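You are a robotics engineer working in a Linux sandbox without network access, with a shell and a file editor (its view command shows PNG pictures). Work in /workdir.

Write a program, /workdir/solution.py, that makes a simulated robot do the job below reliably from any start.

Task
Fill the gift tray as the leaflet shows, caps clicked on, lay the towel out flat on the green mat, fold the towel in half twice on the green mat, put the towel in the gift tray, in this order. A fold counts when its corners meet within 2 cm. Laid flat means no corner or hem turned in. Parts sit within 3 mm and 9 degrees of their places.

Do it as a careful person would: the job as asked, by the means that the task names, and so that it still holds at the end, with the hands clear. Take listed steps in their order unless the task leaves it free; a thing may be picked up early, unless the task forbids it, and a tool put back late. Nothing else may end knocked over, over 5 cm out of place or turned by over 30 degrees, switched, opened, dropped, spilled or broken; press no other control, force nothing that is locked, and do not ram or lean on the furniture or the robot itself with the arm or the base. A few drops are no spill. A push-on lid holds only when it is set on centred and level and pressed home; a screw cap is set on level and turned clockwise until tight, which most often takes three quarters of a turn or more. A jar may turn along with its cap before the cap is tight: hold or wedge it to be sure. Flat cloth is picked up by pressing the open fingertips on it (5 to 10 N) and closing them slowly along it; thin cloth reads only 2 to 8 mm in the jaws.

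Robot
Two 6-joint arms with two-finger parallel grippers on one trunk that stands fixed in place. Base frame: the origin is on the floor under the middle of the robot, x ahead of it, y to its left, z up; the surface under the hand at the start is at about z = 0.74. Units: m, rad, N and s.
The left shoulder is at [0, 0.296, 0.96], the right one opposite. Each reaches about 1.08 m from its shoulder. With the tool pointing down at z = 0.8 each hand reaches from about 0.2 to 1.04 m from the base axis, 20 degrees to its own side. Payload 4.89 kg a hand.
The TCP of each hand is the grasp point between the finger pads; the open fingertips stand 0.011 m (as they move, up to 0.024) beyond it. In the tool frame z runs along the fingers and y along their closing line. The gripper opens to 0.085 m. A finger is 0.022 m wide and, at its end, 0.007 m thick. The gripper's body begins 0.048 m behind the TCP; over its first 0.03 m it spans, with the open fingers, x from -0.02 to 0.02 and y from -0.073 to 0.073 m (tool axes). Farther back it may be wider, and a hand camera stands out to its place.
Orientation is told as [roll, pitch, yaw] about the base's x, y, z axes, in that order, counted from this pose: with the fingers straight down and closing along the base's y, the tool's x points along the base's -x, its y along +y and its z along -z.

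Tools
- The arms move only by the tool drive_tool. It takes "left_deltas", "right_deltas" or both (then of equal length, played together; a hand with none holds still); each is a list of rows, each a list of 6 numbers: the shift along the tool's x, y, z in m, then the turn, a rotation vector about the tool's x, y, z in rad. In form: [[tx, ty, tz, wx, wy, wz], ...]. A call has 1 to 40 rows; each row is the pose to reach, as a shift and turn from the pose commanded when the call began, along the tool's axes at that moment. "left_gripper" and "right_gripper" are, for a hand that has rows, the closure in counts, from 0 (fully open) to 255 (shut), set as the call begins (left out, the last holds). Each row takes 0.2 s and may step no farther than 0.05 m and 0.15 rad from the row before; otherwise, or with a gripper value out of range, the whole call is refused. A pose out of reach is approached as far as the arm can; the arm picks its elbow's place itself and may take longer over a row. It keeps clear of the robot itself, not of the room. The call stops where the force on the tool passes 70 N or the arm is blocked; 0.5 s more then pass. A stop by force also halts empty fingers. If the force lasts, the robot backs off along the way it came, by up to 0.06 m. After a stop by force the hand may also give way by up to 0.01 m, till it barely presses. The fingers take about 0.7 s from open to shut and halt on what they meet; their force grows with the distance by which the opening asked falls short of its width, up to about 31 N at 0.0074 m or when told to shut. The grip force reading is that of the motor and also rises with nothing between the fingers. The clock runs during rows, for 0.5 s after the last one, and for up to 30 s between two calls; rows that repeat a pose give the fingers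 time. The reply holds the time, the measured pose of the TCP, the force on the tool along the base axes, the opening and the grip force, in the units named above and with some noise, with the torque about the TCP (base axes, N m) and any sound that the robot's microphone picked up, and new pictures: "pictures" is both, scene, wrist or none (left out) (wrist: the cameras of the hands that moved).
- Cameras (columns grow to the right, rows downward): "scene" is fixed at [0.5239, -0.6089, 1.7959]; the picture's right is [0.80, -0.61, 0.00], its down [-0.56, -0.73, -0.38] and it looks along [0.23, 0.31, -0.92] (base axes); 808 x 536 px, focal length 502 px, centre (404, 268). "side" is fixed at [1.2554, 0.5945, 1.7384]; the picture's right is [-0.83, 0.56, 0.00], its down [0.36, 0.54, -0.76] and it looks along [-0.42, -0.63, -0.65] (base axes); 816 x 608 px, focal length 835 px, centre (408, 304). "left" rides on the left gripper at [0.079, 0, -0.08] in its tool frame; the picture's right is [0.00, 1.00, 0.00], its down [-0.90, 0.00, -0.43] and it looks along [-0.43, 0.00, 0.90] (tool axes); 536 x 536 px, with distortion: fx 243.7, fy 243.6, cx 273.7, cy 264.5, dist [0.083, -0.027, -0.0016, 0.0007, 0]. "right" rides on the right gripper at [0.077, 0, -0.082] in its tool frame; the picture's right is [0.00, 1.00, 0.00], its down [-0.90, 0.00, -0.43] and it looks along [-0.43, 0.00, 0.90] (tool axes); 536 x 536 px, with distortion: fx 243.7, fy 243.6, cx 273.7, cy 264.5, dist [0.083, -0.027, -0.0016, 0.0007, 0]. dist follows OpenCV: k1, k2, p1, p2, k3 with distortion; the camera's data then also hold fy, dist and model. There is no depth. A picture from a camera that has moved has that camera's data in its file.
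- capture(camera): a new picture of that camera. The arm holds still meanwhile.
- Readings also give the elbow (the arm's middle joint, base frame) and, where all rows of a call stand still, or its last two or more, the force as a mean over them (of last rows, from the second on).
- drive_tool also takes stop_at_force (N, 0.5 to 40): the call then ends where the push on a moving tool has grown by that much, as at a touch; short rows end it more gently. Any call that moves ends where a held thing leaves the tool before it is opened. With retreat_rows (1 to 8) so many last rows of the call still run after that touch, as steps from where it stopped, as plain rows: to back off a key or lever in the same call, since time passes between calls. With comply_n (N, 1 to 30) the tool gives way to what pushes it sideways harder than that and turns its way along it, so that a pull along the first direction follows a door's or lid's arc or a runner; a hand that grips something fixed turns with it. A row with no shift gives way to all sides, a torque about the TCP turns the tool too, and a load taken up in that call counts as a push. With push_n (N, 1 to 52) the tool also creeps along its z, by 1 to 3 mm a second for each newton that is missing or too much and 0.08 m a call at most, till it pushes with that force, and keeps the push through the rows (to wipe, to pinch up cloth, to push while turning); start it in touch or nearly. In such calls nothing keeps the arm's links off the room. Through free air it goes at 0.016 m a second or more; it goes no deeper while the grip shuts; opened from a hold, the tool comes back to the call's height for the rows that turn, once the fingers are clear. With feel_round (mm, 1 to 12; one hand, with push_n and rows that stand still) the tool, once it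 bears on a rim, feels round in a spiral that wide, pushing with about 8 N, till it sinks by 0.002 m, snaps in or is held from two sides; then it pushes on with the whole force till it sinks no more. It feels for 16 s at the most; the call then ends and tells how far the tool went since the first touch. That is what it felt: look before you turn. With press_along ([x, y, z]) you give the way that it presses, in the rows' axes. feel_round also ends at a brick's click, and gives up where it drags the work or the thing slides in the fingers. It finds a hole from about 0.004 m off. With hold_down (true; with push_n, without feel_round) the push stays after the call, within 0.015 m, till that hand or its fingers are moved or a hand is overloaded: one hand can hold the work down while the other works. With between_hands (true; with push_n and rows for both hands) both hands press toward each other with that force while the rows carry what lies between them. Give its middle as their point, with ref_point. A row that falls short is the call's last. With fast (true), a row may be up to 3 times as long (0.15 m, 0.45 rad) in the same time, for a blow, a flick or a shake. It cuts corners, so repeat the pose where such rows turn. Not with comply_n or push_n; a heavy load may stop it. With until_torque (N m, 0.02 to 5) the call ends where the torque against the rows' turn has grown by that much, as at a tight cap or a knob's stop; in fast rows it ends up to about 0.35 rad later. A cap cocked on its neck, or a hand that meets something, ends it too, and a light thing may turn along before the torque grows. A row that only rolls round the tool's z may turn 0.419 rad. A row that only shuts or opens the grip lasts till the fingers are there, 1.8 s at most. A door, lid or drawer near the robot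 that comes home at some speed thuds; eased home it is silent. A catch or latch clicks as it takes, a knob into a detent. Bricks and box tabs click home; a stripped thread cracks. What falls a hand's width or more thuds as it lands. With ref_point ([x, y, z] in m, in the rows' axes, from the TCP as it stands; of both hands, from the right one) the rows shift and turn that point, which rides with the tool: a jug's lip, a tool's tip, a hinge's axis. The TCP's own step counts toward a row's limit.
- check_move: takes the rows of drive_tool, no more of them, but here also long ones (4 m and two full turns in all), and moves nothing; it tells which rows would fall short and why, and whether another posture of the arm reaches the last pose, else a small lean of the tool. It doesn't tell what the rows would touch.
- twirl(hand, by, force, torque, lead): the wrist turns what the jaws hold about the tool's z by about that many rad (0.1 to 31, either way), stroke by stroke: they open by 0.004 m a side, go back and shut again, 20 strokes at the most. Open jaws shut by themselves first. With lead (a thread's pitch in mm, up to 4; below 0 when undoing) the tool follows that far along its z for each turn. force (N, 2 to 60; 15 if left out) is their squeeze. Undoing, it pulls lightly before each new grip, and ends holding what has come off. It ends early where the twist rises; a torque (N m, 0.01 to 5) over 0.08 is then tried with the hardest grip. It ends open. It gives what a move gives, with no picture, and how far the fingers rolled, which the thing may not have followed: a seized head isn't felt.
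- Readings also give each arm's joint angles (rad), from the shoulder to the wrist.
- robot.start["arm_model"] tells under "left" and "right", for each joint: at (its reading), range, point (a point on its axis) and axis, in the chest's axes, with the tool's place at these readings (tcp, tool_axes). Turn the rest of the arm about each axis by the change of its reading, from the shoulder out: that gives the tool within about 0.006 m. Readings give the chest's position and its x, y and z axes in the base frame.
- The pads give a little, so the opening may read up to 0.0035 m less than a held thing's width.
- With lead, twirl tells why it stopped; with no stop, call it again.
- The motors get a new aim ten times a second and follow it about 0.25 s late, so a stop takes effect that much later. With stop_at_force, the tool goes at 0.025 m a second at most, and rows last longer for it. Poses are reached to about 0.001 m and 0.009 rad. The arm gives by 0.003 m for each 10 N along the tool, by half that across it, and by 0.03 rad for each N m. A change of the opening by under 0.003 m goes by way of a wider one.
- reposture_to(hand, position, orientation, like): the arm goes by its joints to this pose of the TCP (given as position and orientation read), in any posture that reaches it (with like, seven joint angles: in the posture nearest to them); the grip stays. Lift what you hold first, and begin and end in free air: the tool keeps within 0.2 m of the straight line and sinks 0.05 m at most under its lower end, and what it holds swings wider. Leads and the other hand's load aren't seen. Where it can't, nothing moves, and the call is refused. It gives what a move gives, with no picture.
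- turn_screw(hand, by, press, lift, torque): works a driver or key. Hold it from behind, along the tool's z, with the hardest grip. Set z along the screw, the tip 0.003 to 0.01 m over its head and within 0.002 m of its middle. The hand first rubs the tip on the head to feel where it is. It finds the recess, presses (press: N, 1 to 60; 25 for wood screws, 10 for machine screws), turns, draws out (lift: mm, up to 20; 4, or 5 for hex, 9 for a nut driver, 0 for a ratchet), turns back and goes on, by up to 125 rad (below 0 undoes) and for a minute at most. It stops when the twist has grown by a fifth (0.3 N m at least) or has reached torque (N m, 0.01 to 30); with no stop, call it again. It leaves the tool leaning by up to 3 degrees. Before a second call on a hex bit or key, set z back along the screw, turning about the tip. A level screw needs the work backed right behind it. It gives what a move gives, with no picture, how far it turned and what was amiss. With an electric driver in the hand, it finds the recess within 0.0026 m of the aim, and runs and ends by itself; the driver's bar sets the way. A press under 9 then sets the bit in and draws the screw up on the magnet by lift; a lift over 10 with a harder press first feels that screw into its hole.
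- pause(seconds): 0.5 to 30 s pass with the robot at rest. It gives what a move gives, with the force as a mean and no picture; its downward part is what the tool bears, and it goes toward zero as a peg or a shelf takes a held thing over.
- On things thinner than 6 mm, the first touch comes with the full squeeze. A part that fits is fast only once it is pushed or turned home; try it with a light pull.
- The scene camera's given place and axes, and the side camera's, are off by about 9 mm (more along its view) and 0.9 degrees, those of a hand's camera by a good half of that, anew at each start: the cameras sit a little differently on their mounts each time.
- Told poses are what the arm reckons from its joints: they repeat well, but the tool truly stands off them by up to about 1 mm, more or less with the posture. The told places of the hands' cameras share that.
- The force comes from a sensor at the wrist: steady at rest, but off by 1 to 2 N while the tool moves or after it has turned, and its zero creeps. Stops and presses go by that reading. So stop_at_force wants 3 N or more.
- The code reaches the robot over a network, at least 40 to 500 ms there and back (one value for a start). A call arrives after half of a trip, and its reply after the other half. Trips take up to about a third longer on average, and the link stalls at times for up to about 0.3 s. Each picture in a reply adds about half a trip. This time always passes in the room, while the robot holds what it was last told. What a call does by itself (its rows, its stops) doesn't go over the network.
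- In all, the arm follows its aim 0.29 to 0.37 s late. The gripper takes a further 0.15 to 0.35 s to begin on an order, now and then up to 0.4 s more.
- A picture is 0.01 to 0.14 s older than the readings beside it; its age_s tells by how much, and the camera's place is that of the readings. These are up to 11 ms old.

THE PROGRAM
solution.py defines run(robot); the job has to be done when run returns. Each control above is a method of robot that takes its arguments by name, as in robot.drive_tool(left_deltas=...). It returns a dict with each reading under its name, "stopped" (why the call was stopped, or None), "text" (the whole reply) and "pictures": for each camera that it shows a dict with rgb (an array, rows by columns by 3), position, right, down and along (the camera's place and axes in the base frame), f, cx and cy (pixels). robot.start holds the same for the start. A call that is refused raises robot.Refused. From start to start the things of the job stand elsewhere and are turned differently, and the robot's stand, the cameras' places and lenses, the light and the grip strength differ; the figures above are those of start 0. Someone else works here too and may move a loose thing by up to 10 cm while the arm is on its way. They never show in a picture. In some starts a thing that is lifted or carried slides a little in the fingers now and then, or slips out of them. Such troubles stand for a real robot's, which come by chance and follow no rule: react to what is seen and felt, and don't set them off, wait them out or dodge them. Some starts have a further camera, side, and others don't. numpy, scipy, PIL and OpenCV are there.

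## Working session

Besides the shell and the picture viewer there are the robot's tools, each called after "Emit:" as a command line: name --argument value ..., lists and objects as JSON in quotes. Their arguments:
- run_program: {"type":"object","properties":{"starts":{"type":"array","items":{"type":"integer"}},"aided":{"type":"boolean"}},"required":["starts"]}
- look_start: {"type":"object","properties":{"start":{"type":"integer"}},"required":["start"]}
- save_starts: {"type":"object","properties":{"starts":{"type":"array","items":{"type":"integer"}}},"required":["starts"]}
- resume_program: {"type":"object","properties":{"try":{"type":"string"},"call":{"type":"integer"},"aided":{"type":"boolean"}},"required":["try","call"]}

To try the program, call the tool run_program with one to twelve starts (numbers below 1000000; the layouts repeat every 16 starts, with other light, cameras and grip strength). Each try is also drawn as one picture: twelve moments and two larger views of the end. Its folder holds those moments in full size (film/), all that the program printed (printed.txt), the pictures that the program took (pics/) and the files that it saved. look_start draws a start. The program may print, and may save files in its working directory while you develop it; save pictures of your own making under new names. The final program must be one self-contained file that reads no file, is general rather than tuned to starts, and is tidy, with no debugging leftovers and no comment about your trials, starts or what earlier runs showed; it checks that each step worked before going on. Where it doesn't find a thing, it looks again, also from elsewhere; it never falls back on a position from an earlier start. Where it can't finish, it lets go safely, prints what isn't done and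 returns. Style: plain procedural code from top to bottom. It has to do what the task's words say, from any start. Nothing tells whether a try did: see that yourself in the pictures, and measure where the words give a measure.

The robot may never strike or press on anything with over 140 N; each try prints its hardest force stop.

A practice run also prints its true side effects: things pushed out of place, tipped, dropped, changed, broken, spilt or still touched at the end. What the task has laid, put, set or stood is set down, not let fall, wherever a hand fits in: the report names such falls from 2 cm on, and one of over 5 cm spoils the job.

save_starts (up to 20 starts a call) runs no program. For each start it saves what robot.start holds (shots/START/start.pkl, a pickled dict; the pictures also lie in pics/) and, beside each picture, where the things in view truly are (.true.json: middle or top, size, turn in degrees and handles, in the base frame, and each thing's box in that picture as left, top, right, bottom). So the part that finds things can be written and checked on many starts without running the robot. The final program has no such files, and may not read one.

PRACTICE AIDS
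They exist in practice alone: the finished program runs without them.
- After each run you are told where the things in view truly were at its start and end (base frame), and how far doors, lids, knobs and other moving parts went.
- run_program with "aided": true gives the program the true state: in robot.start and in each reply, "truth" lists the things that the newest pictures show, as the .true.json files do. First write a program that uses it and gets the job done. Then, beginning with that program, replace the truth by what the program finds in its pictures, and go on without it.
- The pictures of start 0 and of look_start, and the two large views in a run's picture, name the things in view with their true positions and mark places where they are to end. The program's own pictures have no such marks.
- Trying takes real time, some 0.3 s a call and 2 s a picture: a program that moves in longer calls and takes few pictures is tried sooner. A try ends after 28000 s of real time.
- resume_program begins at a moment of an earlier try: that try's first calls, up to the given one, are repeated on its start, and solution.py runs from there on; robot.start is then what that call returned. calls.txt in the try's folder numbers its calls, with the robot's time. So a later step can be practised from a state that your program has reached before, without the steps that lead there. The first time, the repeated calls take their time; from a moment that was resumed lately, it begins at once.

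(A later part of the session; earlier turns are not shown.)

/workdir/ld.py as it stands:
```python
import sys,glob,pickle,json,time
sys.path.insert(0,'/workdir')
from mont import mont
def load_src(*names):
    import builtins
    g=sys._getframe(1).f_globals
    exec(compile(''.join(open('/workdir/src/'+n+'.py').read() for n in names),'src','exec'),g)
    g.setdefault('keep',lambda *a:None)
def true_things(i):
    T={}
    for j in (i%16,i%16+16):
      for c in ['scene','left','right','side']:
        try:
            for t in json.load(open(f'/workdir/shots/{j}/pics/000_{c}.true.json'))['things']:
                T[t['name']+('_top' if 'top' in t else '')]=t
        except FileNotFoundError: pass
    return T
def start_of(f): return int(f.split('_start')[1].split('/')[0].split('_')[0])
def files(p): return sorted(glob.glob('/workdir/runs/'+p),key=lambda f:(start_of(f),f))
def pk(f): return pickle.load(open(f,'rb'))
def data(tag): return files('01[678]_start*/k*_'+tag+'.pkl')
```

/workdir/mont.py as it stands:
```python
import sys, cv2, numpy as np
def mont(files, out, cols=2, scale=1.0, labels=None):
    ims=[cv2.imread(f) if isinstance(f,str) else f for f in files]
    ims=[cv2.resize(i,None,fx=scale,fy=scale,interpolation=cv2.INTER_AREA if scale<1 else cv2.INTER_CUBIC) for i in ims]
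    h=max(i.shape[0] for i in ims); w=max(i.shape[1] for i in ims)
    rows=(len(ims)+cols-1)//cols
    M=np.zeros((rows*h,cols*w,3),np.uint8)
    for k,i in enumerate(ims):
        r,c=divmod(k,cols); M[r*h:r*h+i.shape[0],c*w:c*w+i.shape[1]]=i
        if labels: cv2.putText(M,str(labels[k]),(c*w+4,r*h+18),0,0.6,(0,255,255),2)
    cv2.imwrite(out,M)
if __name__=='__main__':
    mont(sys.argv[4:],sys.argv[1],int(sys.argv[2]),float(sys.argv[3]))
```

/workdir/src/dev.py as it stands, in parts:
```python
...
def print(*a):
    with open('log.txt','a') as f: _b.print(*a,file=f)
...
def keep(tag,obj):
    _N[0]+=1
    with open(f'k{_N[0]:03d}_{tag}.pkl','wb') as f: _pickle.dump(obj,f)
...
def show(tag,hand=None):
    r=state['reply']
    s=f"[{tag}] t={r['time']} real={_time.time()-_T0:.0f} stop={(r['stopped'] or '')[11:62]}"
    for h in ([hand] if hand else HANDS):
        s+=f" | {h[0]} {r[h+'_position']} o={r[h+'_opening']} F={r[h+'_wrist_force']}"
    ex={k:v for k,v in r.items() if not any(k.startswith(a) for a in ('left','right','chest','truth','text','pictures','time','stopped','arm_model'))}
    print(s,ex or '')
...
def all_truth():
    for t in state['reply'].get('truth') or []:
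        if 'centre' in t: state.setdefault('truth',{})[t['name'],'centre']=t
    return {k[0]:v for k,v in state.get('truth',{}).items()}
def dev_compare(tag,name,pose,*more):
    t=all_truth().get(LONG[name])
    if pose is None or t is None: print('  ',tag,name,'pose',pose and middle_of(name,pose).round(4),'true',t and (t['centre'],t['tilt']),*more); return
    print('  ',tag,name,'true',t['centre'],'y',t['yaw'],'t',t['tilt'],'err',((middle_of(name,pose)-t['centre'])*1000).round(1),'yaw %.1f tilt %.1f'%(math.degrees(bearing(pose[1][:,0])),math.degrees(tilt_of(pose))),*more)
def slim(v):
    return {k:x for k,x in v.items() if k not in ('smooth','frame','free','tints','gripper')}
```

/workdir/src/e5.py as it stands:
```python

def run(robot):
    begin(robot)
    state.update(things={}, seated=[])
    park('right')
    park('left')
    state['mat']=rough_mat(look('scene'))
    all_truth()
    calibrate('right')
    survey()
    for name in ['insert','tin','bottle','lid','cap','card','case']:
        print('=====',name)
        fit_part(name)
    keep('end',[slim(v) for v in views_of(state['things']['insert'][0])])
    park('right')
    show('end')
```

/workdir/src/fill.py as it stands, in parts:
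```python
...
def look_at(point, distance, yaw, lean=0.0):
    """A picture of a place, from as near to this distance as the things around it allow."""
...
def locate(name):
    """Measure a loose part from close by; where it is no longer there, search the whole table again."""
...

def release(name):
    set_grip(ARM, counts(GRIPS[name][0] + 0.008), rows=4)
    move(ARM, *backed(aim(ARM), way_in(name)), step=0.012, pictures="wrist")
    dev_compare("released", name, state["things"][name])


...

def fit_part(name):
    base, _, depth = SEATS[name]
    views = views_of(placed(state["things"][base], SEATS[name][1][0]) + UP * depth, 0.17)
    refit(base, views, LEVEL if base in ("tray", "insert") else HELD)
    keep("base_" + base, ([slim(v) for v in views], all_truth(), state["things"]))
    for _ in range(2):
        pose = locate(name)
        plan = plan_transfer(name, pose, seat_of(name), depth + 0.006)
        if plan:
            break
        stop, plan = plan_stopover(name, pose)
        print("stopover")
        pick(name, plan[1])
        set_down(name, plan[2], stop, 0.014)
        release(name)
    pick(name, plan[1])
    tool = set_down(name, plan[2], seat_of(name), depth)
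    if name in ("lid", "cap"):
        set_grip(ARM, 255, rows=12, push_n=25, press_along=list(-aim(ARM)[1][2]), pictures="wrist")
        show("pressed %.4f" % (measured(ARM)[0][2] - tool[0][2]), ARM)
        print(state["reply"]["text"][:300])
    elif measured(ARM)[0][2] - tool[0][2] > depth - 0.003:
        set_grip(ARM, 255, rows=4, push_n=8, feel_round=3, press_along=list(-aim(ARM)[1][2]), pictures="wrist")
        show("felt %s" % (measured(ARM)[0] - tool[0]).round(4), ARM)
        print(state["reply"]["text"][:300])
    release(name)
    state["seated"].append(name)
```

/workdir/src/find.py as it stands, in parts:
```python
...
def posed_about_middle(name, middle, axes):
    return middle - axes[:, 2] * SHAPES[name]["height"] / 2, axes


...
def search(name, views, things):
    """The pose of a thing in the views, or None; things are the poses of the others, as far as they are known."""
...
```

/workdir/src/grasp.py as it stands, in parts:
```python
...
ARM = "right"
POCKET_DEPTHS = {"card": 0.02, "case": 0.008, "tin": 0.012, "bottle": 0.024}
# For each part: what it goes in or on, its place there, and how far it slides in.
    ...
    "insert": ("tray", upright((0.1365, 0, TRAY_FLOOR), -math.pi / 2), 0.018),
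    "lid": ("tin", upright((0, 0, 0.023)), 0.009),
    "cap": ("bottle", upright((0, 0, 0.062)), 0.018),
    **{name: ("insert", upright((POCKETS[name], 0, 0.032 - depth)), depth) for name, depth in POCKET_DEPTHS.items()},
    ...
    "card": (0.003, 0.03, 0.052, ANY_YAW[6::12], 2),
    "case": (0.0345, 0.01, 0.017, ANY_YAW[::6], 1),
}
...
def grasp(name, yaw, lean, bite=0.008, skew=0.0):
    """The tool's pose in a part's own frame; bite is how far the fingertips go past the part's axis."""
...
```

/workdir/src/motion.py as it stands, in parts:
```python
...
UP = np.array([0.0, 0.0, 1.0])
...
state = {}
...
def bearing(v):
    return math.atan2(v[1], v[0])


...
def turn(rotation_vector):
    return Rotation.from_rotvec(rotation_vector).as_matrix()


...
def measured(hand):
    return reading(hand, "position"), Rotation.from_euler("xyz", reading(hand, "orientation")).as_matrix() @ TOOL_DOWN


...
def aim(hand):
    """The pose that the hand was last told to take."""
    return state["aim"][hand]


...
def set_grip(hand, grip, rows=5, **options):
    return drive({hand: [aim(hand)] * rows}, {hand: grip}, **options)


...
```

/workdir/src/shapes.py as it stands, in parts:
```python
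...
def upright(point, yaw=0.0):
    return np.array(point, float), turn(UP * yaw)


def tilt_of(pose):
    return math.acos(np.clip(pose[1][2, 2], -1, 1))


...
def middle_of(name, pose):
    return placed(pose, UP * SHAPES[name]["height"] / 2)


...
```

View /workdir/runs/019_start3/film.png

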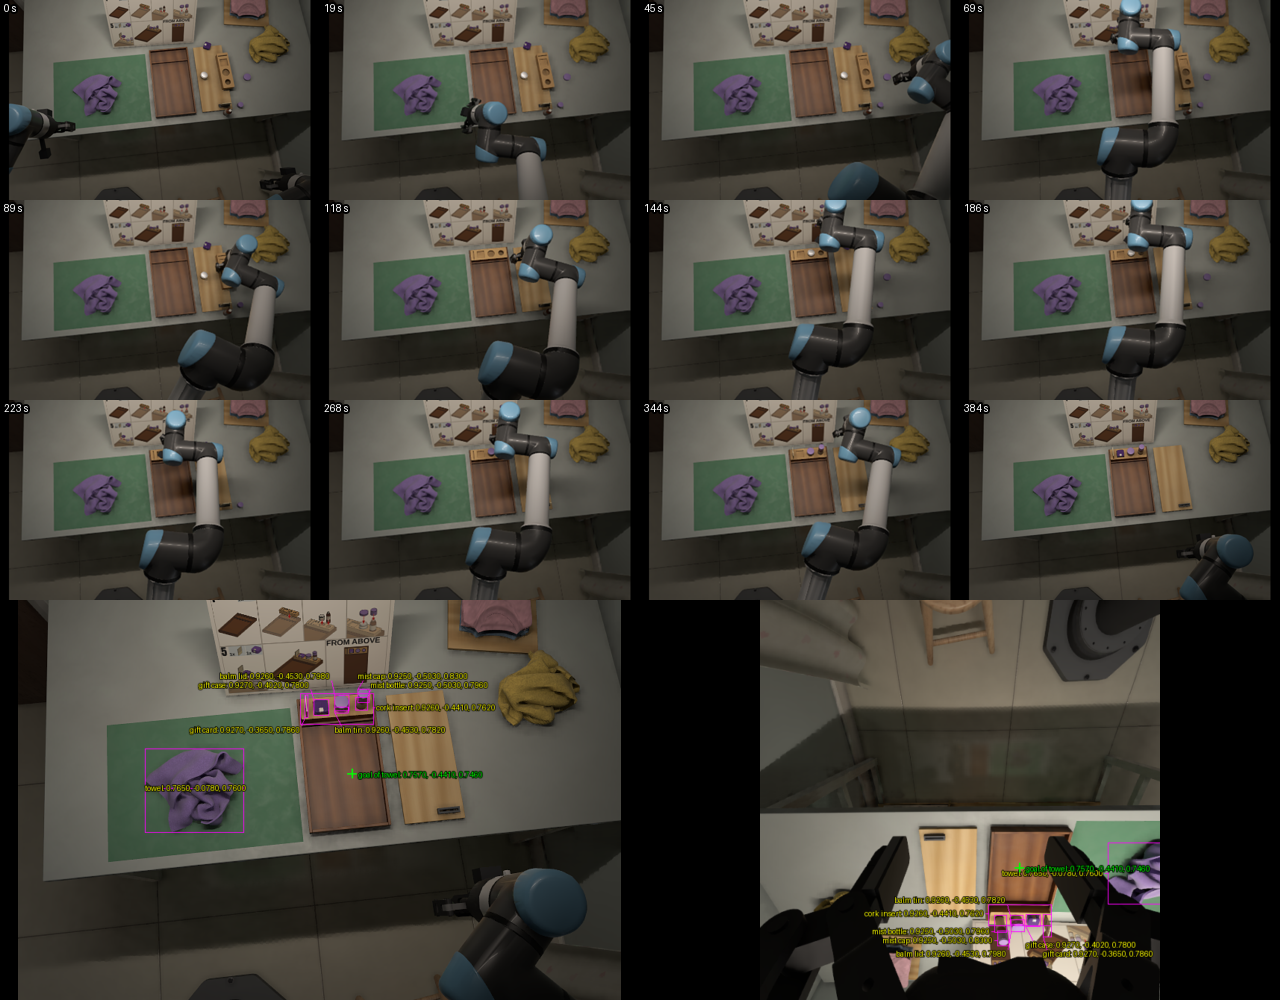

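```bash
cd /workdir && python - <<'E'
s=open('src/grasp.py').read()
s=s.replace('{"card": 0.02, "case": 0.008, "tin": 0.012, "bottle": 0.024}','{"card": 0.018, "case": 0.007, "tin": 0.012, "bottle": 0.022}')
s=s.replace('upright((0, 0, 0.023)), 0.009)','upright((0, 0, 0.026)), 0.006)').replace('upright((0, 0, 0.062)), 0.018)','upright((0, 0, 0.0625)), 0.018)')
s=s.replace('"case": (0.0345, 0.01,','"case": (0.0345, 0.009,')
open('src/grasp.py','w').write(s)
s=open('src/fill.py').read()
old=s[s.index('    if name in ("lid", "cap"):'):s.index('    release(name)\n    state["seated"]')]
new='''    down = list(-aim(ARM)[1][2])
    if name in ("lid", "cap"):
        set_grip(ARM, 255, rows=12, push_n=25, press_along=down, pictures="wrist")
        show("pressed %s" % (measured(ARM)[0] - tool[0]).round(4), ARM)
    elif measured(ARM)[0][2] - tool[0][2] > 0.003:
        set_grip(ARM, 255, rows=12, push_n=8, press_along=down, pictures="wrist")
        show("pushed %s" % (measured(ARM)[0] - tool[0]).round(4), ARM)
        if measured(ARM)[0][2] - tool[0][2] > 0.003:
            set_grip(ARM, 255, rows=4, push_n=8, feel_round=3, press_along=down, pictures="wrist")
            show("felt %s" % (measured(ARM)[0] - tool[0]).round(4), ARM)
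    dev_compare("before release", name, state["things"][name])
'''
s=s.replace(old,new)
s=s.replace('''    for _ in range(2):
        pose = locate(name)
''','''    for _ in range(2):
        pose = locate(name)
        if name == "cap" and tilt_of(pose) > 1.3:
            keep("lying", ([slim(look_at(middle_of(name, pose), 0.17, yaw, 0.6)) for yaw in (0.0, 2.6, -2.6)], all_truth(), state["things"]))
            axis = pose[1][:, 2] * -np.sign(pose[1][0, 2])
            pose = state["things"][name] = posed_about_middle(name, middle_of(name, pose), turn(UP * bearing(axis)) @ turn([0, math.pi / 2, 0]))
''')
open('src/fill.py','w').write(s)
s=open('src/e5.py').read()
s=s.replace('''        fit_part(name)
''','''        try: fit_part(name)
        except Exception as e:
            import traceback; print(traceback.format_exc()); return
''')
open('src/e5.py','w').write(s)
E
./build.sh motion.py camera.py shapes.py find.py grasp.py fill.py dev.py e5.py
```

```text
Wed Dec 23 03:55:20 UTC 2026
```

Emit:
run_program --starts '[0,1,2,4,5,9,10,11,13,14,24,31]' --aided true

```text
start 0: the program ran to its end; ended at 396 s after 126 calls; force stops 0; side effects: none; picture: runs/020_start0/film.png
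truly, at the start (base frame, m): cork insert middle [0.847, -0.646, 0.767], turned 107.0 degrees; mist bottle middle [0.756, -0.546, 0.791], turned 159.0 degrees; balm tin middle [0.651, -0.702, 0.756], turned 46.0 degrees; gift case middle [1.01, -0.596, 0.749], turned -92.0 degrees; gift card middle [0.654, -0.639, 0.777], turned -176.0 degrees; mist cap middle [0.584, -0.561, 0.751], turned -78.0 degrees; balm lid middle [0.684, -0.562, 0.757], turned 59.0 degrees; towel middle [0.761, -0.026, 0.76], its own corners [[0.688, -0.082, 0.77], [0.635, -0.018, 0.743], [0.684, -0.01, 0.757], [0.85, -0.112, 0.75]], 28% lying open; green mat top [0.775, -0.04, 0.74], turned 90.0 degrees; gift tray top [0.753, -0.395, 0.746], turned -90.0 degrees; gift tray middle [0.785, -0.395, 0.752], turned -90.0 degrees; gift board middle [0.799, -0.595, 0.75], turned -176.0 degrees
truly, at the end (base frame, m): cork insert middle [0.922, -0.396, 0.762], turned -90.0 degrees; mist bottle middle [0.922, -0.459, 0.796], turned 125.0 degrees; balm tin middle [0.922, -0.409, 0.782], turned 125.0 degrees; gift case middle [0.921, -0.356, 0.78], turned -90.0 degrees; gift card middle [0.921, -0.321, 0.786], turned -90.0 degrees; mist cap middle [0.922, -0.459, 0.83], turned -68.0 degrees; balm lid middle [0.922, -0.409, 0.798], turned -5.0 degrees; towel middle [0.761, -0.026, 0.76], its own corners [[0.688, -0.082, 0.77], [0.635, -0.018, 0.743], [0.684, -0.01, 0.757], [0.85, -0.112, 0.75]], 28% lying open; green mat top [0.775, -0.04, 0.74], turned 90.0 degrees; gift tray top [0.753, -0.395, 0.746], turned -90.0 degrees

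start 1: the program ran to its end; ended at 393 s after 119 calls; force stops 0; side effects: none; picture: runs/020_start1/film.png
truly, at the start (base frame, m): cork insert middle [0.854, -0.766, 0.764], turned 122.0 degrees; mist bottle middle [0.686, -0.744, 0.78], turned -60.0 degrees; balm tin middle [0.899, -0.581, 0.767], turned 97.0 degrees; gift case middle [0.995, -0.568, 0.749], turned -15.0 degrees; gift card middle [0.637, -0.685, 0.777], turned -180.0 degrees; mist cap middle [0.591, -0.591, 0.751], turned -101.0 degrees; balm lid middle [0.83, -0.616, 0.757], turned -142.0 degrees; towel middle [0.741, -0.078, 0.76], its own corners [[0.652, -0.103, 0.772], [0.629, -0.022, 0.743], [0.679, -0.021, 0.751], [0.788, -0.197, 0.755]], 28% lying open; green mat top [0.775, -0.09, 0.74], turned 90.0 degrees; gift tray top [0.753, -0.445, 0.746], turned -90.0 degrees
truly, at the end (base frame, m): cork insert middle [0.856, -0.765, 0.764], turned 123.0 degrees; mist bottle middle [0.925, -0.503, 0.786], turned -79.0 degrees; balm tin middle [0.922, -0.445, 0.762], turned 121.0 degrees; gift case middle [0.995, -0.568, 0.749], turned -15.0 degrees; gift card middle [0.637, -0.685, 0.777], turned -180.0 degrees; mist cap middle [0.925, -0.503, 0.82], turned -109.0 degrees; balm lid middle [0.83, -0.615, 0.757], turned -141.0 degrees; towel middle [0.741, -0.078, 0.76], its own corners [[0.652, -0.103, 0.772], [0.629, -0.022, 0.743], [0.679, -0.021, 0.751], [0.788, -0.197, 0.755]], 28% lying open; green mat top [0.775, -0.09, 0.74], turned 90.0 degrees; gift tray top [0.763, -0.444, 0.746], turned -90.0 degrees; gift board middle [0.785, -0.65, 0.75], turned -180.0 degrees; gift tray middle [0.795, -0.444, 0.752], turned -90.0 degrees; yellow pyjama top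 middle [0.93, -0.966, 0.768], its own corners (two of the hem, then the upper outer ends) [[0.867, -0.948, 0.742], [0.896, -1.035, 0.742], [0.926, -1.062, 0.741], [0.886, -0.883, 0.741]], the middle of its top edge [1.03, -0.986, 0.742], 20% lying open; gift leaflet middle [1.07, -0.32, 0.873], turned -90.0 degrees; folded pyjama top middle [1.176, -0.841, 0.782], turned 83.0 degrees; folded pyjama top middle [1.168, -0.836, 0.761], turned 81.0 degrees

start 2: the program ran to its end; ended at 357 s after 126 calls; force stops 0; side effects: none; picture: runs/020_start2/film.png
truly, at the start (base frame, m): cork insert middle [0.85, -0.686, 0.767], turned -180.0 degrees; mist bottle middle [0.678, -0.644, 0.791], turned -76.0 degrees; balm tin middle [0.79, -0.623, 0.767], turned 26.0 degrees; gift case middle [0.97, -0.621, 0.755], turned 176.0 degrees; gift card middle [0.637, -0.685, 0.777], turned -180.0 degrees; mist cap middle [0.613, -0.74, 0.751], turned 151.0 degrees; balm lid middle [0.728, -0.783, 0.746], turned 163.0 degrees; towel middle [0.742, -0.054, 0.761], its own corners [[0.653, -0.069, 0.771], [0.639, 0.015, 0.743], [0.703, 0.036, 0.782], [0.768, -0.171, 0.752]], 26% lying open; green mat top [0.775, -0.09, 0.74], turned 90.0 degrees; gift tray top [0.753, -0.445, 0.746], turned -90.0 degrees; gift board middle [0.785, -0.65, 0.75], turned -180.0 degrees
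truly, at the end (base frame, m): cork insert middle [0.923, -0.443, 0.762], turned -90.0 degrees; mist bottle middle [0.923, -0.505, 0.796], turned -101.0 degrees; balm tin middle [0.924, -0.455, 0.782], turned 30.0 degrees; gift case middle [0.923, -0.402, 0.78], turned 0.0 degrees; gift card middle [0.829, -0.467, 0.747], turned -22.0 degrees; mist cap middle [0.923, -0.505, 0.83], turned -116.0 degrees; balm lid middle [0.924, -0.455, 0.798], turned 160.0 degrees; towel middle [0.742, -0.054, 0.761], its own corners [[0.653, -0.069, 0.771], [0.639, 0.015, 0.743], [0.703, 0.036, 0.782], [0.768, -0.171, 0.752]], 26% lying open; green mat top [0.775, -0.09, 0.74], turned 90.0 degrees; gift tray top [0.754, -0.445, 0.746], turned -90.0 degrees

start 4: the program ran to its end; ended at 385 s after 121 calls; force stops 0; side effects: none; picture: runs/020_start4/film.png
truly, at the start (base frame, m): cork insert middle [0.773, -0.73, 0.756], turned -167.0 degrees; mist bottle middle [1.022, -0.528, 0.78], turned 139.0 degrees; balm tin middle [1.025, -0.635, 0.756], turned 166.0 degrees; gift case middle [0.95, -0.643, 0.76], turned 103.0 degrees; gift card middle [0.687, -0.635, 0.777], turned -180.0 degrees; mist cap middle [0.633, -0.587, 0.753], turned -98.0 degrees; balm lid middle [0.82, -0.616, 0.757], turned 121.0 degrees; towel middle [0.832, 0.036, 0.761], its own corners [[0.734, -0.079, 0.744], [0.711, 0.072, 0.743], [0.769, 0.104, 0.781], [0.9, -0.063, 0.743]], 29% lying open; green mat top [0.825, -0.04, 0.74], turned 90.0 degrees; gift tray top [0.803, -0.395, 0.746], turned -90.0 degrees
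truly, at the end (base frame, m): cork insert middle [0.972, -0.393, 0.762], turned -91.0 degrees; mist bottle middle [0.972, -0.455, 0.796], turned 89.0 degrees; balm tin middle [0.973, -0.404, 0.782], turned 175.0 degrees; gift case middle [0.972, -0.352, 0.78], turned -91.0 degrees; gift card middle [0.973, -0.317, 0.786], turned -90.0 degrees; mist cap middle [0.972, -0.455, 0.83], turned -165.0 degrees; balm lid middle [0.973, -0.404, 0.798], turned 106.0 degrees; towel middle [0.832, 0.036, 0.761], its own corners [[0.734, -0.079, 0.744], [0.711, 0.072, 0.743], [0.769, 0.104, 0.781], [0.9, -0.063, 0.743]], 29% lying open; green mat top [0.825, -0.04, 0.74], turned 90.0 degrees; gift tray top [0.804, -0.394, 0.746], turned -90.0 degrees

start 5: the program ran to its end; ended at 362 s after 124 calls; force stops 0; side effects: none; picture: runs/020_start5/film.png
truly, at the start (base frame, m): cork insert middle [0.9, -0.686, 0.767], turned -180.0 degrees; mist bottle middle [0.725, -0.69, 0.791], turned -33.0 degrees; balm tin middle [0.855, -0.754, 0.756], turned 28.0 degrees; gift case middle [1.038, -0.652, 0.749], turned 125.0 degrees; gift card middle [0.687, -0.685, 0.777], turned -180.0 degrees; mist cap middle [0.772, -0.621, 0.762], turned -159.0 degrees; balm lid middle [0.833, -0.587, 0.757], turned 171.0 degrees; towel middle [0.845, -0.15, 0.761], its own corners [[0.759, -0.184, 0.771], [0.726, -0.11, 0.743], [0.779, -0.092, 0.772], [0.89, -0.255, 0.751]], 27% lying open; green mat top [0.825, -0.09, 0.74], turned 90.0 degrees; gift tray top [0.803, -0.445, 0.746], turned -90.0 degrees
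truly, at the end (base frame, m): cork insert middle [0.973, -0.445, 0.762], turned -90.0 degrees; mist bottle middle [0.974, -0.507, 0.796], turned -79.0 degrees; balm tin middle [0.974, -0.457, 0.782], turned 101.0 degrees; gift case middle [1.132, -0.636, 0.749], turned 125.0 degrees; gift card middle [0.973, -0.37, 0.786], turned -90.0 degrees; mist cap middle [0.974, -0.507, 0.83], turned -155.0 degrees; balm lid middle [0.974, -0.457, 0.798], turned 67.0 degrees; towel middle [0.845, -0.15, 0.761], its own corners [[0.759, -0.184, 0.771], [0.726, -0.11, 0.743], [0.779, -0.092, 0.772], [0.89, -0.255, 0.751]], 27% lying open; green mat top [0.825, -0.09, 0.74], turned 90.0 degrees; gift tray top [0.804, -0.445, 0.746], turned -90.0 degrees; gift board middle [0.835, -0.65, 0.75], turned -180.0 degrees; gift tray middle [0.836, -0.445, 0.752], turned -90.0 degrees; gift leaflet middle [1.127, -0.381, 0.873], turned -88.0 degrees; folded pyjama top middle [1.183, -0.853, 0.782], turned 90.0 degrees; folded pyjama top middle [1.175, -0.854, 0.761], turned 89.0 degrees; laundry board middle [1.179, -0.855, 0.745], turned -90.0 degrees

start 9: the program ran to its end; ended at 441 s after 123 calls; force stops 0; side effects: none; picture: runs/020_start9/film.png
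truly, at the start (base frame, m): cork insert middle [0.856, -0.736, 0.762], turned -150.0 degrees; mist bottle middle [0.671, -0.598, 0.791], turned -3.0 degrees; balm tin middle [0.617, -0.568, 0.767], turned 59.0 degrees; gift case middle [0.987, -0.568, 0.749], turned 160.0 degrees; gift card middle [0.637, -0.635, 0.777], turned -180.0 degrees; mist cap middle [0.59, -0.638, 0.753], turned -82.0 degrees; balm lid middle [0.702, -0.754, 0.746], turned 153.0 degrees; towel middle [0.815, -0.017, 0.76], its own corners [[0.709, -0.053, 0.757], [0.699, 0.033, 0.743], [0.747, 0.031, 0.752], [0.891, -0.101, 0.746]], 26% lying open; green mat top [0.775, -0.04, 0.74], turned 90.0 degrees; gift tray top [0.753, -0.395, 0.746], turned -90.0 degrees; gift board middle [0.785, -0.6, 0.75], turned -180.0 degrees
truly, at the end (base frame, m): cork insert middle [0.944, -0.391, 0.762], turned -88.0 degrees; mist bottle middle [0.945, -0.453, 0.796], turned -40.0 degrees; balm tin middle [0.944, -0.403, 0.782], turned 80.0 degrees; gift case middle [0.924, -0.358, 0.787], turned -91.0 degrees; gift card middle [0.949, -0.315, 0.793], turned -88.0 degrees; mist cap middle [1.307, -0.546, 0.753], turned 176.0 degrees; balm lid middle [0.944, -0.403, 0.798], turned -125.0 degrees; towel middle [0.815, -0.017, 0.76], its own corners [[0.709, -0.053, 0.757], [0.699, 0.033, 0.743], [0.747, 0.031, 0.752], [0.891, -0.101, 0.746]], 26% lying open; green mat top [0.775, -0.04, 0.74], turned 90.0 degrees; gift tray top [0.774, -0.398, 0.746], turned -88.0 degrees

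start 10: the program ran to its end; ended at 417 s after 139 calls; force stops 0; side effects: none; picture: runs/020_start10/film.png
truly, at the start (base frame, m): cork insert middle [1.028, -0.635, 0.764], turned 72.0 degrees; mist bottle middle [0.796, -0.668, 0.791], turned 2.0 degrees; balm tin middle [0.875, -0.735, 0.756], turned 180.0 degrees; gift case middle [0.913, -0.553, 0.76], turned 47.0 degrees; gift card middle [0.69, -0.642, 0.777], turned -177.0 degrees; mist cap middle [0.727, -0.725, 0.751], turned -121.0 degrees; balm lid middle [0.748, -0.575, 0.757], turned -92.0 degrees; towel middle [0.851, 0.026, 0.759], its own corners [[0.759, 0.039, 0.769], [0.76, 0.113, 0.743], [0.807, 0.098, 0.753], [0.85, -0.099, 0.75]], 27% lying open; green mat top [0.825, -0.04, 0.74], turned 90.0 degrees; gift tray top [0.803, -0.395, 0.746], turned -90.0 degrees
truly, at the end (base frame, m): cork insert middle [0.97, -0.393, 0.762], turned -89.0 degrees; mist bottle middle [0.971, -0.454, 0.796], turned 33.0 degrees; balm tin middle [0.97, -0.404, 0.782], turned -177.0 degrees; gift case middle [0.971, -0.352, 0.78], turned -89.0 degrees; gift card middle [0.969, -0.317, 0.786], turned -89.0 degrees; mist cap middle [0.971, -0.454, 0.83], turned -93.0 degrees; balm lid middle [0.97, -0.404, 0.798], turned -126.0 degrees; towel middle [0.851, 0.026, 0.759], its own corners [[0.759, 0.039, 0.769], [0.76, 0.113, 0.743], [0.807, 0.098, 0.753], [0.85, -0.099, 0.75]], 27% lying open; green mat top [0.825, -0.04, 0.74], turned 90.0 degrees; gift tray top [0.803, -0.395, 0.746], turned -90.0 degrees

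start 11: the program ran to its end; ended at 260 s after 88 calls; force stops 0; side effects: pyjama top was pushed out of place; picture: runs/020_start11/film.png
truly, at the start (base frame, m): cork insert middle [0.909, -0.732, 0.763], turned -82.0 degrees; mist bottle middle [0.769, -0.582, 0.791], turned -145.0 degrees; balm tin middle [0.812, -0.735, 0.756], turned 88.0 degrees; gift case middle [0.916, -0.545, 0.76], turned -49.0 degrees; gift card middle [0.712, -0.65, 0.777], turned -175.0 degrees; mist cap middle [1.043, -0.599, 0.756], turned -27.0 degrees; balm lid middle [0.7, -0.59, 0.757], turned -97.0 degrees; towel middle [0.808, -0.038, 0.761], its own corners [[0.73, -0.099, 0.773], [0.678, -0.036, 0.743], [0.732, -0.021, 0.754], [0.894, -0.12, 0.743]], 29% lying open; green mat top [0.825, -0.04, 0.74], turned 90.0 degrees; gift tray top [0.803, -0.395, 0.746], turned -90.0 degrees
truly, at the end (base frame, m): cork insert middle [0.971, -0.395, 0.762], turned -90.0 degrees; mist bottle middle [0.971, -0.457, 0.796], turned -117.0 degrees; balm tin middle [0.972, -0.407, 0.782], turned 132.0 degrees; gift case middle [0.916, -0.545, 0.76], turned -49.0 degrees; gift card middle [0.712, -0.65, 0.777], turned -175.0 degrees; mist cap middle [1.052, -0.592, 0.751], turned -22.0 degrees; balm lid middle [0.972, -0.407, 0.798], turned -88.0 degrees; towel middle [0.808, -0.038, 0.761], its own corners [[0.73, -0.099, 0.773], [0.678, -0.036, 0.743], [0.732, -0.021, 0.754], [0.894, -0.12, 0.743]], 29% lying open; green mat top [0.825, -0.04, 0.74], turned 90.0 degrees; gift tray top [0.803, -0.395, 0.746], turned -90.0 degrees; gift leaflet middle [1.135, -0.282, 0.873], turned -93.0 degrees; gift tray middle [0.835, -0.395, 0.752], turned -90.0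 degrees; gift board middle [0.856, -0.603, 0.75], turned -175.0 degrees; yellow pyjama top middle [0.993, -0.661, 0.769], its own corners (two of the hem, then the upper outer ends) [[0.935, -0.678, 0.742], [0.927, -0.73, 0.747], [0.952, -0.771, 0.741], [0.973, -0.516, 0.766]], the middle of its top edge [1.081, -0.753, 0.75], 25% lying open

start 13: the program ran to its end; ended at 376 s after 118 calls; force stops 0; side effects: none; picture: runs/020_start13/film.png
truly, at the start (base frame, m): cork insert middle [0.942, -0.686, 0.767], turned 3.0 degrees; mist bottle middle [0.752, -0.677, 0.791], turned -134.0 degrees; balm tin middle [0.804, -0.752, 0.756], turned 9.0 degrees; gift case middle [0.694, -0.602, 0.76], turned -19.0 degrees; gift card middle [0.62, -0.683, 0.777], turned 178.0 degrees; mist cap middle [0.648, -0.77, 0.751], turned -24.0 degrees; balm lid middle [0.781, -0.605, 0.757], turned 81.0 degrees; towel middle [0.787, -0.021, 0.761], its own corners [[0.695, -0.04, 0.772], [0.674, 0.039, 0.743], [0.737, 0.04, 0.749], [0.83, -0.132, 0.749]], 27% lying open; green mat top [0.775, -0.09, 0.74], turned 90.0 degrees; gift tray top [0.753, -0.445, 0.746], turned -90.0 degrees
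truly, at the end (base frame, m): cork insert middle [0.921, -0.445, 0.762], turned -90.0 degrees; mist bottle middle [0.921, -0.507, 0.796], turned -161.0 degrees; balm tin middle [0.921, -0.456, 0.782], turned 95.0 degrees; gift case middle [0.921, -0.406, 0.78], turned -91.0 degrees; gift card middle [0.921, -0.369, 0.786], turned -90.0 degrees; mist cap middle [0.921, -0.507, 0.83], turned -2.0 degrees; balm lid middle [0.921, -0.456, 0.798], turned 155.0 degrees; towel middle [0.787, -0.021, 0.761], its own corners [[0.695, -0.04, 0.772], [0.674, 0.039, 0.743], [0.737, 0.04, 0.749], [0.83, -0.132, 0.749]], 27% lying open; green mat top [0.775, -0.09, 0.74], turned 90.0 degrees; gift tray top [0.753, -0.445, 0.746], turned -90.0 degrees

start 14: the program ran to its end; ended at 337 s after 116 calls; force stops 0; side effects: none; picture: runs/020_start14/film.png
truly, at the start (base frame, m): cork insert middle [0.824, -0.72, 0.767], turned 36.0 degrees; mist bottle middle [0.662, -0.747, 0.78], turned -76.0 degrees; balm tin middle [1.003, -0.718, 0.767], turned 43.0 degrees; gift case middle [0.885, -0.604, 0.76], turned -33.0 degrees; gift card middle [0.687, -0.685, 0.777], turned -180.0 degrees; mist cap middle [0.749, -0.588, 0.762], turned -127.0 degrees; balm lid middle [0.64, -0.607, 0.746], turned -93.0 degrees; towel middle [0.786, -0.083, 0.761], its own corners [[0.685, -0.064, 0.763], [0.703, 0.014, 0.743], [0.753, -0.01, 0.753], [0.781, -0.212, 0.748]], 27% lying open; green mat top [0.825, -0.09, 0.74], turned 90.0 degrees; gift tray top [0.803, -0.445, 0.746], turned -90.0 degrees; gift tray middle [0.835, -0.445, 0.752], turned -90.0 degrees; gift board middle [0.835, -0.65, 0.75], turned -180.0 degrees
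truly, at the end (base frame, m): cork insert middle [0.971, -0.444, 0.762], turned -90.0 degrees; mist bottle middle [0.972, -0.507, 0.796], turned -66.0 degrees; balm tin middle [0.972, -0.457, 0.782], turned 54.0 degrees; gift case middle [0.971, -0.405, 0.78], turned -90.0 degrees; gift card middle [0.972, -0.368, 0.786], turned -90.0 degrees; mist cap middle [0.972, -0.507, 0.83], turned -100.0 degrees; balm lid middle [0.972, -0.457, 0.798], turned -144.0 degrees; towel middle [0.786, -0.083, 0.761], its own corners [[0.685, -0.064, 0.763], [0.703, 0.014, 0.743], [0.753, -0.01, 0.753], [0.781, -0.212, 0.748]], 27% lying open; green mat top [0.825, -0.09, 0.74], turned 90.0 degrees; gift tray top [0.804, -0.445, 0.746], turned -90.0 degrees

start 24: the program ran to its end; ended at 333 s after 116 calls; force stops 0; side effects: none; picture: runs/020_start24/film.png
truly, at the start (base frame, m): cork insert middle [0.884, -0.691, 0.767], turned 16.0 degrees; mist bottle middle [0.676, -0.675, 0.791], turned -57.0 degrees; balm tin middle [0.75, -0.76, 0.756], turned 64.0 degrees; gift case middle [1.002, -0.601, 0.749], turned 20.0 degrees; gift card middle [0.637, -0.685, 0.777], turned -180.0 degrees; mist cap middle [0.657, -0.581, 0.762], turned 98.0 degrees; balm lid middle [0.735, -0.655, 0.757], turned 29.0 degrees; towel middle [0.779, -0.147, 0.76], its own corners [[0.7, -0.186, 0.771], [0.658, -0.115, 0.743], [0.708, -0.106, 0.753], [0.841, -0.253, 0.752]], 26% lying open; green mat top [0.775, -0.09, 0.74], turned 90.0 degrees; gift tray top [0.753, -0.445, 0.746], turned -90.0 degrees
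truly, at the end (base frame, m): cork insert middle [0.884, -0.689, 0.767], turned 16.0 degrees; mist bottle middle [0.925, -0.505, 0.786], turned -88.0 degrees; balm tin middle [0.922, -0.456, 0.762], turned 121.0 degrees; gift case middle [0.923, -0.409, 0.755], turned -91.0 degrees; gift card middle [0.74, -0.552, 0.762], turned -90.0 degrees; mist cap middle [0.925, -0.505, 0.82], turned 135.0 degrees; balm lid middle [0.922, -0.456, 0.778], turned 16.0 degrees; towel middle [0.779, -0.147, 0.76], its own corners [[0.7, -0.186, 0.771], [0.658, -0.115, 0.743], [0.708, -0.106, 0.753], [0.841, -0.253, 0.752]], 26% lying open; green mat top [0.775, -0.09, 0.74], turned 90.0 degrees; gift tray top [0.763, -0.445, 0.746], turned -90.0 degrees

start 31: the program ran to its end; ended at 370 s after 120 calls; force stops 0; side effects: none; picture: runs/020_start31/film.png
truly, at the start (base frame, m): cork insert middle [0.853, -0.739, 0.766], turned 128.0 degrees; mist bottle middle [0.719, -0.77, 0.78], turned 57.0 degrees; balm tin middle [0.594, -0.75, 0.756], turned -97.0 degrees; gift case middle [0.794, -0.595, 0.76], turned -93.0 degrees; gift card middle [0.637, -0.685, 0.777], turned -180.0 degrees; mist cap middle [0.583, -0.609, 0.753], turned 101.0 degrees; balm lid middle [0.732, -0.622, 0.757], turned -115.0 degrees; towel middle [0.818, -0.09, 0.759], its own corners [[0.726, -0.09, 0.772], [0.72, -0.01, 0.743], [0.774, -0.032, 0.757], [0.823, -0.211, 0.754]], 28% lying open; green mat top [0.775, -0.09, 0.74], turned 90.0 degrees; gift tray top [0.753, -0.445, 0.746], turned -90.0 degrees
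truly, at the end (base frame, m): cork insert middle [0.921, -0.443, 0.762], turned -90.0 degrees; mist bottle middle [0.921, -0.505, 0.796], turned 41.0 degrees; balm tin middle [0.922, -0.456, 0.782], turned -31.0 degrees; gift case middle [0.921, -0.403, 0.78], turned -90.0 degrees; gift card middle [0.922, -0.367, 0.786], turned -90.0 degrees; mist cap middle [0.921, -0.505, 0.83], turned 22.0 degrees; balm lid middle [0.922, -0.456, 0.798], turned -134.0 degrees; towel middle [0.818, -0.09, 0.759], its own corners [[0.726, -0.09, 0.772], [0.72, -0.01, 0.743], [0.774, -0.032, 0.757], [0.823, -0.211, 0.754]], 28% lying open; green mat top [0.775, -0.09, 0.74], turned 90.0 degrees; gift tray top [0.754, -0.445, 0.746], turned -90.0 degrees
```

```bash
cd /workdir && cat > sm.py <<'E'
import sys,re,glob
from ld import files,start_of
# one line per part: first-touch height, pushes, sounds
for f in files(sys.argv[1]+'_start*/log.txt'):
    out=f'{start_of(f)}:'
    for l in open(f):
        if l.startswith('====='): out+=' |'+l.split()[1][:4]
        m=re.match(r'\[(down|pushed|felt|pressed) \[?([^\]]*)\]',l)
        if m: out+=' '+m[1][:2]+'%.0f'%(float(m[2].split()[-1])*1000)
        if 'heard' in l: out+='('+re.search(r"heard': '([^']*)",l)[1]+')'
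        if 'stopover' in l: out+=' S'
        if 'go_to stopped' in l: out+=' GSTOP'
        if l.startswith('[at ') and 'stop= ' not in l: out+=' ATSTOP'
        if 'Error' in l or 'GiveUp' in l: out+=' '+l.strip()[:60]
        if 'search tray' in l: out+=' survey'
    print(out)
E
python sm.py 020; for s in 1 24; do echo == $s; sed -n '/===== insert/,/===== tin/p' runs/020_start$s/log.txt | cut -c1-200 | head -7; done; echo; sed -n '/===== lid/,/===== cap/p' runs/020_start1/log.txt | cut -c1-200 | head -7;  sed -n '/===== case/,$p' runs/020_start1/log.txt | cut -c1-200 | head -7
```

```text
0: survey |inse do1 |tin do1 |bott do1 |lid do3 pr-8(snap) |cap do4(snap) pr1 |card do1 |case S do0 do0
1: survey |inse do-6 |tin do-6 |bott do-6 |lid GSTOP do-5 pr-14 |cap do-6 pr-9(snap) |card survey survey survey raise GiveUp("the %s is nowhere to be seen" % name) <run_path>.GiveUp: the card is nowhere to be seen
2: survey |inse do0 |tin do1 |bott do1 |lid do2 pr-9(snap) |cap do-0 pr-2(snap) |card GSTOP do-8 |case S do-1 do2
4: survey |inse do1 |tin do0 |bott do0 |lid do2 pr-12(snap) |cap do3 pr1(snap) |card do19 pu18 fe1 |case do1
5: survey |inse do0 |tin do-0 |bott do0 |lid do5 pr-9(snap) |cap do2 pr-1(snap) |card do2 |case S do-6 survey S TypeError: 'NoneType' object is not subscriptable
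9: survey |inse do0 |tin do3 |bott do1 |lid do2 pr-15(snap) |cap GSTOP do-3 pr-29 |card do19 pu19 fe18 |case do4 pu4 fe4
10: survey |inse S do12 survey do-0 |tin do-0 |bott do21 pu1 |lid do2 pr-12(snap) |cap do2(snap) pr-6 |card do19 pu19 fe1 |case do1
11: survey |inse do12 pu12 fe1 |tin do0 |bott do1 |lid do1 pr-1(snap) |cap survey S TypeError: 'NoneType' object is not subscriptable
13: survey |inse do10 pu-1 |tin do-1 |bott do1 |lid do1(snap) pr-12 |cap do1 pr-2(snap) |card do19 pu19 fe2 |case do0
14: survey |inse do-0 |tin do0 |bott do1 |lid do2 pr1(snap) |cap do0(snap) pr-0 |card do18 pu0 |case do-1
24: survey |inse do-6 |tin do-6 |bott do-5 |lid do-6 pr-22(snap) |cap do0 pr-10(snap) |card GSTOP do-6 |case do-6
31: survey |inse do-0 |tin do10 pu1 |bott do-3 |lid do1 pr-10(snap) |cap do9 pr-0(snap) |card do21 pu3 |case do-1
== 1
===== insert
   refit tray true [0.785, -0.445, 0.752] y -90.0 t 0 err [ 0.2  0.8 -1.1] yaw -0.1 tilt 0.1 0.9
   locate insert true [0.854, -0.766, 0.764] y 122.0 t 5 err [-0.   1.1 -2.3] yaw 121.8 tilt 4.4 0.8
[at insert] t=90.2 real=135 stop= | r [0.8539, -0.767, 0.7854] o=0.0692 F=[0.4, 0.1, -0.3] 
[shut] t=92.5 real=139 stop= | r [0.8539, -0.767, 0.7855] o=0.0549 F=[0.4, 0.1, 0.3] 
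[lifted] t=95.0 real=144 stop=row 5 (right hand): the held thing left the tool; t | r [0.854, -0.767, 0.8056] o=0.0 F=[0.1, 0.6, 0.7] 
   expected insert true [0.856, -0.765, 0.764] y 123.0 t 5 err [-2.  -0.3 17.7] yaw 121.9 tilt 4.2
== 24
===== insert
   refit tray true [0.785, -0.445, 0.752] y -90.0 t 0 err [-0.9 -0.4 -1.5] yaw 0.0 tilt 0.1 0.83
   locate insert true [0.884, -0.691, 0.767] y 16.0 t 0 err [-0.1 -0.2 -1.7] yaw 16.2 tilt 0.0 0.66
[at insert] t=80.0 real=120 stop= | r [0.8837, -0.6908, 0.7885] o=0.0692 F=[-0.6, -0.3, 0.1] 
[shut] t=82.1 real=122 stop= | r [0.8837, -0.6907, 0.7887] o=0.0548 F=[-0.5, 0.1, 0.2] 
[lifted] t=84.4 real=126 stop=row 5 (right hand): the held thing left the tool; t | r [0.8834, -0.6908, 0.8084] o=0.0 F=[-0.8, -0.8, -0.2] 
   expected insert true [0.884, -0.689, 0.767] y 16.0 t 0 err [-0.6 -1.8 17.5] yaw 16.3 tilt 0.1

===== lid
   refit tin true [0.921, -0.445, 0.762] y 121.0 t 0 err [ 2.7 -8.6 18.5] yaw -90.3 tilt 0.1 0.12
   locate lid true [0.83, -0.616, 0.757] y -142.0 t 0 err [ 0.2  0.6 -0.3] yaw -20.5 tilt 0.0 0.46
[at lid] t=208.7 real=275 stop= | r [0.8283, -0.6145, 0.7758] o=0.0499 F=[0.4, -0.3, 0.2] 
[shut] t=211.0 real=278 stop= | r [0.8283, -0.6145, 0.7759] o=0.0359 F=[0.4, 0.1, 0.1] 
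[lifted] t=212.9 real=282 stop= | r [0.8282, -0.6143, 0.7958] o=0.0 F=[0.3, 0.1, -0.7] 
   expected lid true [0.83, -0.615, 0.757] y -141.0 t 0 err [-0.1  0.  19.2] yaw -20.5 tilt 0.1
```

```bash
cd /workdir && sed -n '/===== card/,$p' runs/020_start2/log.txt | cut -c1-180 | grep -v 'expected\|goal\|releas'; echo; sed -n '/===== case/,$p' runs/020_start5/log.txt | cut -c1-180| grep -v 'expected\|goal\|releas' | head -24; echo; sed -n '/===== cap/,$p' runs/020_start11/log.txt | cut -c1-180 | grep -v 'goal\|releas'| head -14; grep -h 'yellow\|pyjama' runs/020_start11/printed.txt | head -3
```

```text
===== card
   refit insert true [0.923, -0.443, 0.762] y -90.0 t 0 err [ 0.4 -0.1 -0.2] yaw -90.1 tilt 0.0 0.76
   locate card true [0.637, -0.685, 0.777] y -180.0 t 0 err [ 1.   0.4 -0.1] yaw -0.1 tilt 0.0 0.56
[at card] t=266.8 real=384 stop= | r [0.6381, -0.684, 0.8044] o=0.0172 F=[-0.4, 1.2, -0.2] 
[shut] t=269.1 real=387 stop= | r [0.6379, -0.684, 0.8044] o=0.0024 F=[-1.6, 0.8, -0.3] 
[lifted] t=270.8 real=390 stop= | r [0.638, -0.6842, 0.8244] o=0.0024 F=[-1.0, 0.0, -0.2] 
   in hand card true [0.638, -0.685, 0.797] y -180.0 t 0 err [ 0.4  0.1 -0.9] yaw -0.2 tilt 0.4 0.8
[go_to stopped] t=275.1 real=396 stop=row 19 (right hand): the held thing left the tool;  | r [0.8824, -0.4125, 0.8505] o=0.0 F=[1.0, -0.2, 1.0] 
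   in hand card true [0.829, -0.467, 0.747] y 40.0 t 90 err [53.6 55.7 75.6] yaw -103.4 tilt 0.5 0.2
   insert here insert true [0.923, -0.443, 0.762] y -90.0 t 0 err [-0.9 -0.2 -0.2] yaw -90.6 tilt 0.9 0.7893778202146664
[down -0.0076] t=280.9 real=402 stop= | r [0.9229, -0.3705, 0.8061] o=0.0 F=[-0.2, -0.5, 0.3] 
===== case
   refit insert true [0.923, -0.443, 0.762] y -90.0 t 0 err [ 0.2 -0.4  0. ] yaw -90.1 tilt 0.0 0.79
   locate case true [0.97, -0.621, 0.755] y 176.0 t 22 err [ 1.6 -0.1 -2.8] yaw 87.4 tilt 20.2 0.61
stopover
[at case] t=305.4 real=435 stop= | r [0.9707, -0.6214, 0.7794] o=0.0484 F=[0.5, 0.4, 0.8] 
[shut] t=307.7 real=438 stop= | r [0.9707, -0.6214, 0.7795] o=0.0352 F=[0.3, 0.3, 1.2] 
[lifted] t=309.4 real=441 stop= | r [0.9708, -0.6212, 0.7999] o=0.0352 F=[0.1, 0.0, -0.1] 
   in hand case true [0.971, -0.621, 0.775] y 177.0 t 22 err [ 1.8  0.1 -2.4] yaw 86.8 tilt 19.6 0.53
   in hand case true [0.745, -0.442, 0.777] y 119.0 t 3 err [ 1.4 -1.8 -1.1] yaw 29.5 tilt 1.0 0.5
   insert here insert true [0.923, -0.443, 0.762] y -90.0 t 0 err [ 0.5  1.8 -0. ] yaw -90.0 tilt 0.4 0.5498776714288469
[down -0.0009] t=316.6 real=455 stop=row 9 (right hand): the force on the tool changed b | r [0.7414, -0.4351, 0.7789] o=0.0352 F=[-0.4, -1.8, 0.6] 
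   locate case true [0.746, -0.443, 0.755] y 119.0 t 0 err [ 1.3  0.1 -0.8] yaw 29.5 tilt 11.3 0.51
[at case] t=331.8 real=473 stop= | r [0.7448, -0.4394, 0.7775] o=0.0484 F=[0.2, 0.6, 0.1] 
[shut] t=333.9 real=476 stop= | r [0.7448, -0.4394, 0.7776] o=0.036 F=[0.0, 0.8, 0.2] 
[lifted] t=335.6 real=479 stop= | r [0.7448, -0.4394, 0.7972] o=0.036 F=[0.9, 0.4, -1.0] 
   in hand case true [0.746, -0.443, 0.775] y 119.0 t 0 err [ 0.4  0.3 -0.3] yaw 28.0 tilt 8.4 0.41
   in hand case true [0.923, -0.402, 0.793] y -1.0 t 11 err [ 0.8 -0.2  0.3] yaw -91.4 tilt 1.9 0.42
   insert here insert true [0.923, -0.443, 0.762] y -90.0 t 0 err [ 0.4 -0.5 -0.1] yaw -90.3 tilt 0.4 0.7213294796292797
[down 0.0024] t=343.0 real=491 stop=row 7 (right hand): the force on the tool changed b | r [0.9231, -0.4059, 0.806] o=0.036 F=[-0.2, -0.9, 0.8] 
[end] t=356.7 real=508 stop= | l [0.4207, 0.4201, 1.0603] o=0.0852 F=[1.1, 0.1, -0.1] | r [0.4195, -0.5991, 1.0585] o=0.0852 F=[1.4, -0.1, 0.8] 

===== case
   refit insert true [0.973, -0.445, 0.762] y -90.0 t 0 err [ 1.3 -0.2 -1.2] yaw -89.5 tilt 0.0 0.71
   locate case true [1.038, -0.652, 0.749] y 125.0 t 0 err [-0.4  1.2 -0.3] yaw 124.5 tilt 0.0 0.67
stopover
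[at case] t=308.5 real=418 stop= | r [1.0269, -0.658, 0.7722] o=0.048 F=[0.0, 0.5, 0.6] 
[shut] t=310.8 real=421 stop= | r [1.0269, -0.658, 0.7721] o=0.0 F=[0.1, 0.6, 0.7] 
[lifted] t=312.6 real=423 stop= | r [1.0272, -0.658, 0.7921] o=0.0 F=[-0.2, 0.7, -0.8] 
   in hand case true [1.132, -0.636, 0.749] y 125.0 t 0 err [-94.  -14.8  18.7] yaw 124.4 tilt 0.7 0.13
   in hand case true [1.132, -0.636, 0.749] y 125.0 t 0 err [-336.6  190.3   26.1] yaw 30.2 tilt 0.5 0.06
   insert here insert true [0.973, -0.445, 0.762] y -90.0 t 0 err [ 1.6  1.2 -1.4] yaw -89.4 tilt 1.2 0.5643516816977311
[down -0.0059] t=320.2 real=435 stop= | r [0.7893, -0.4338, 0.7735] o=0.0 F=[-0.1, 0.3, -0.1] 
   locate case true [1.132, -0.636, 0.749] y 125.0 t 0 err [-336.2  190.8    6. ] yaw 35.2 tilt 0.0 0.03
   search tray true [0.836, -0.445, 0.752] y -90.0 t 0 err [0.2 0.3 0. ] yaw 0.1 tilt 0.0 [0.8, 0.79, 0.73]
   search board true [0.835, -0.65, 0.75] y -180.0 t 0 err [ 1.5  1.1 -5.6] yaw 0.0 tilt 0.0 [0.72, 0.72, 0.65]
   search case true [1.132, -0.636, 0.749] y 125.0 t 0 err [-0.4  0.3 -0.1] yaw 124.9 tilt 0.0 [0.73, 0.72, 0.72]
   locate case true [1.132, -0.636, 0.749] y 125.0 t 0 err [-2.3  0.4 -0.2] yaw 131.4 tilt 0.0 0.51
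stopover
Traceback (most recent call last):
  File "solution.py", line 1168, in run
    try: fit_part(name)
         ~~~~~~~~^^^^^^
  File "solution.py", line 1088, in fit_part
    pick(name, plan[1])
               ~~~~^^^

===== cap
   refit bottle true [0.971, -0.457, 0.796] y -117.0 t 0 err [-0.9 -0.4 -1.4] yaw -90.0 tilt 0.5 0.67
   locate cap true [1.052, -0.592, 0.751] y -22.0 t 0 err [-9.8 -6.3  2.9] yaw -3.5 tilt 35.5 0.15
   search tray true [0.835, -0.395, 0.752] y -90.0 t 0 err [-1.1 -0.3 -0.5] yaw 0.0 tilt 0.0 [0.74, 0.72, 0.67]
   search board true [0.856, -0.603, 0.75] y -175.0 t 0 err [ 0.6 -0.1 -4.7] yaw 4.7 tilt 0.0 [0.33, 0.32, 0.31]
   search card true [0.712, -0.65, 0.777] y -175.0 t 0 err [-3.5 -0.3 -0.2] yaw -175.5 tilt 0.0 [0.45, 0.46, 0.31]
   search case true [0.916, -0.545, 0.76] y -49.0 t 0 err [-1.1 -0.9 -0.6] yaw -49.2 tilt 0.0 [0.63, 0.63, 0.27]
   search cap true [1.052, -0.592, 0.751] y -22.0 t 0 err [-32.3 202.    0.5] yaw 0.6 tilt 0.0 [0.33, 0.32]
   locate cap true [1.052, -0.592, 0.751] y -22.0 t 0 err [-32.3 201.6   2.4] yaw 4.6 tilt 29.0 0.38
stopover
Traceback (most recent call last):
  File "solution.py", line 1168, in run
    try: fit_part(name)
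         ~~~~~~~~^^^^^^
```

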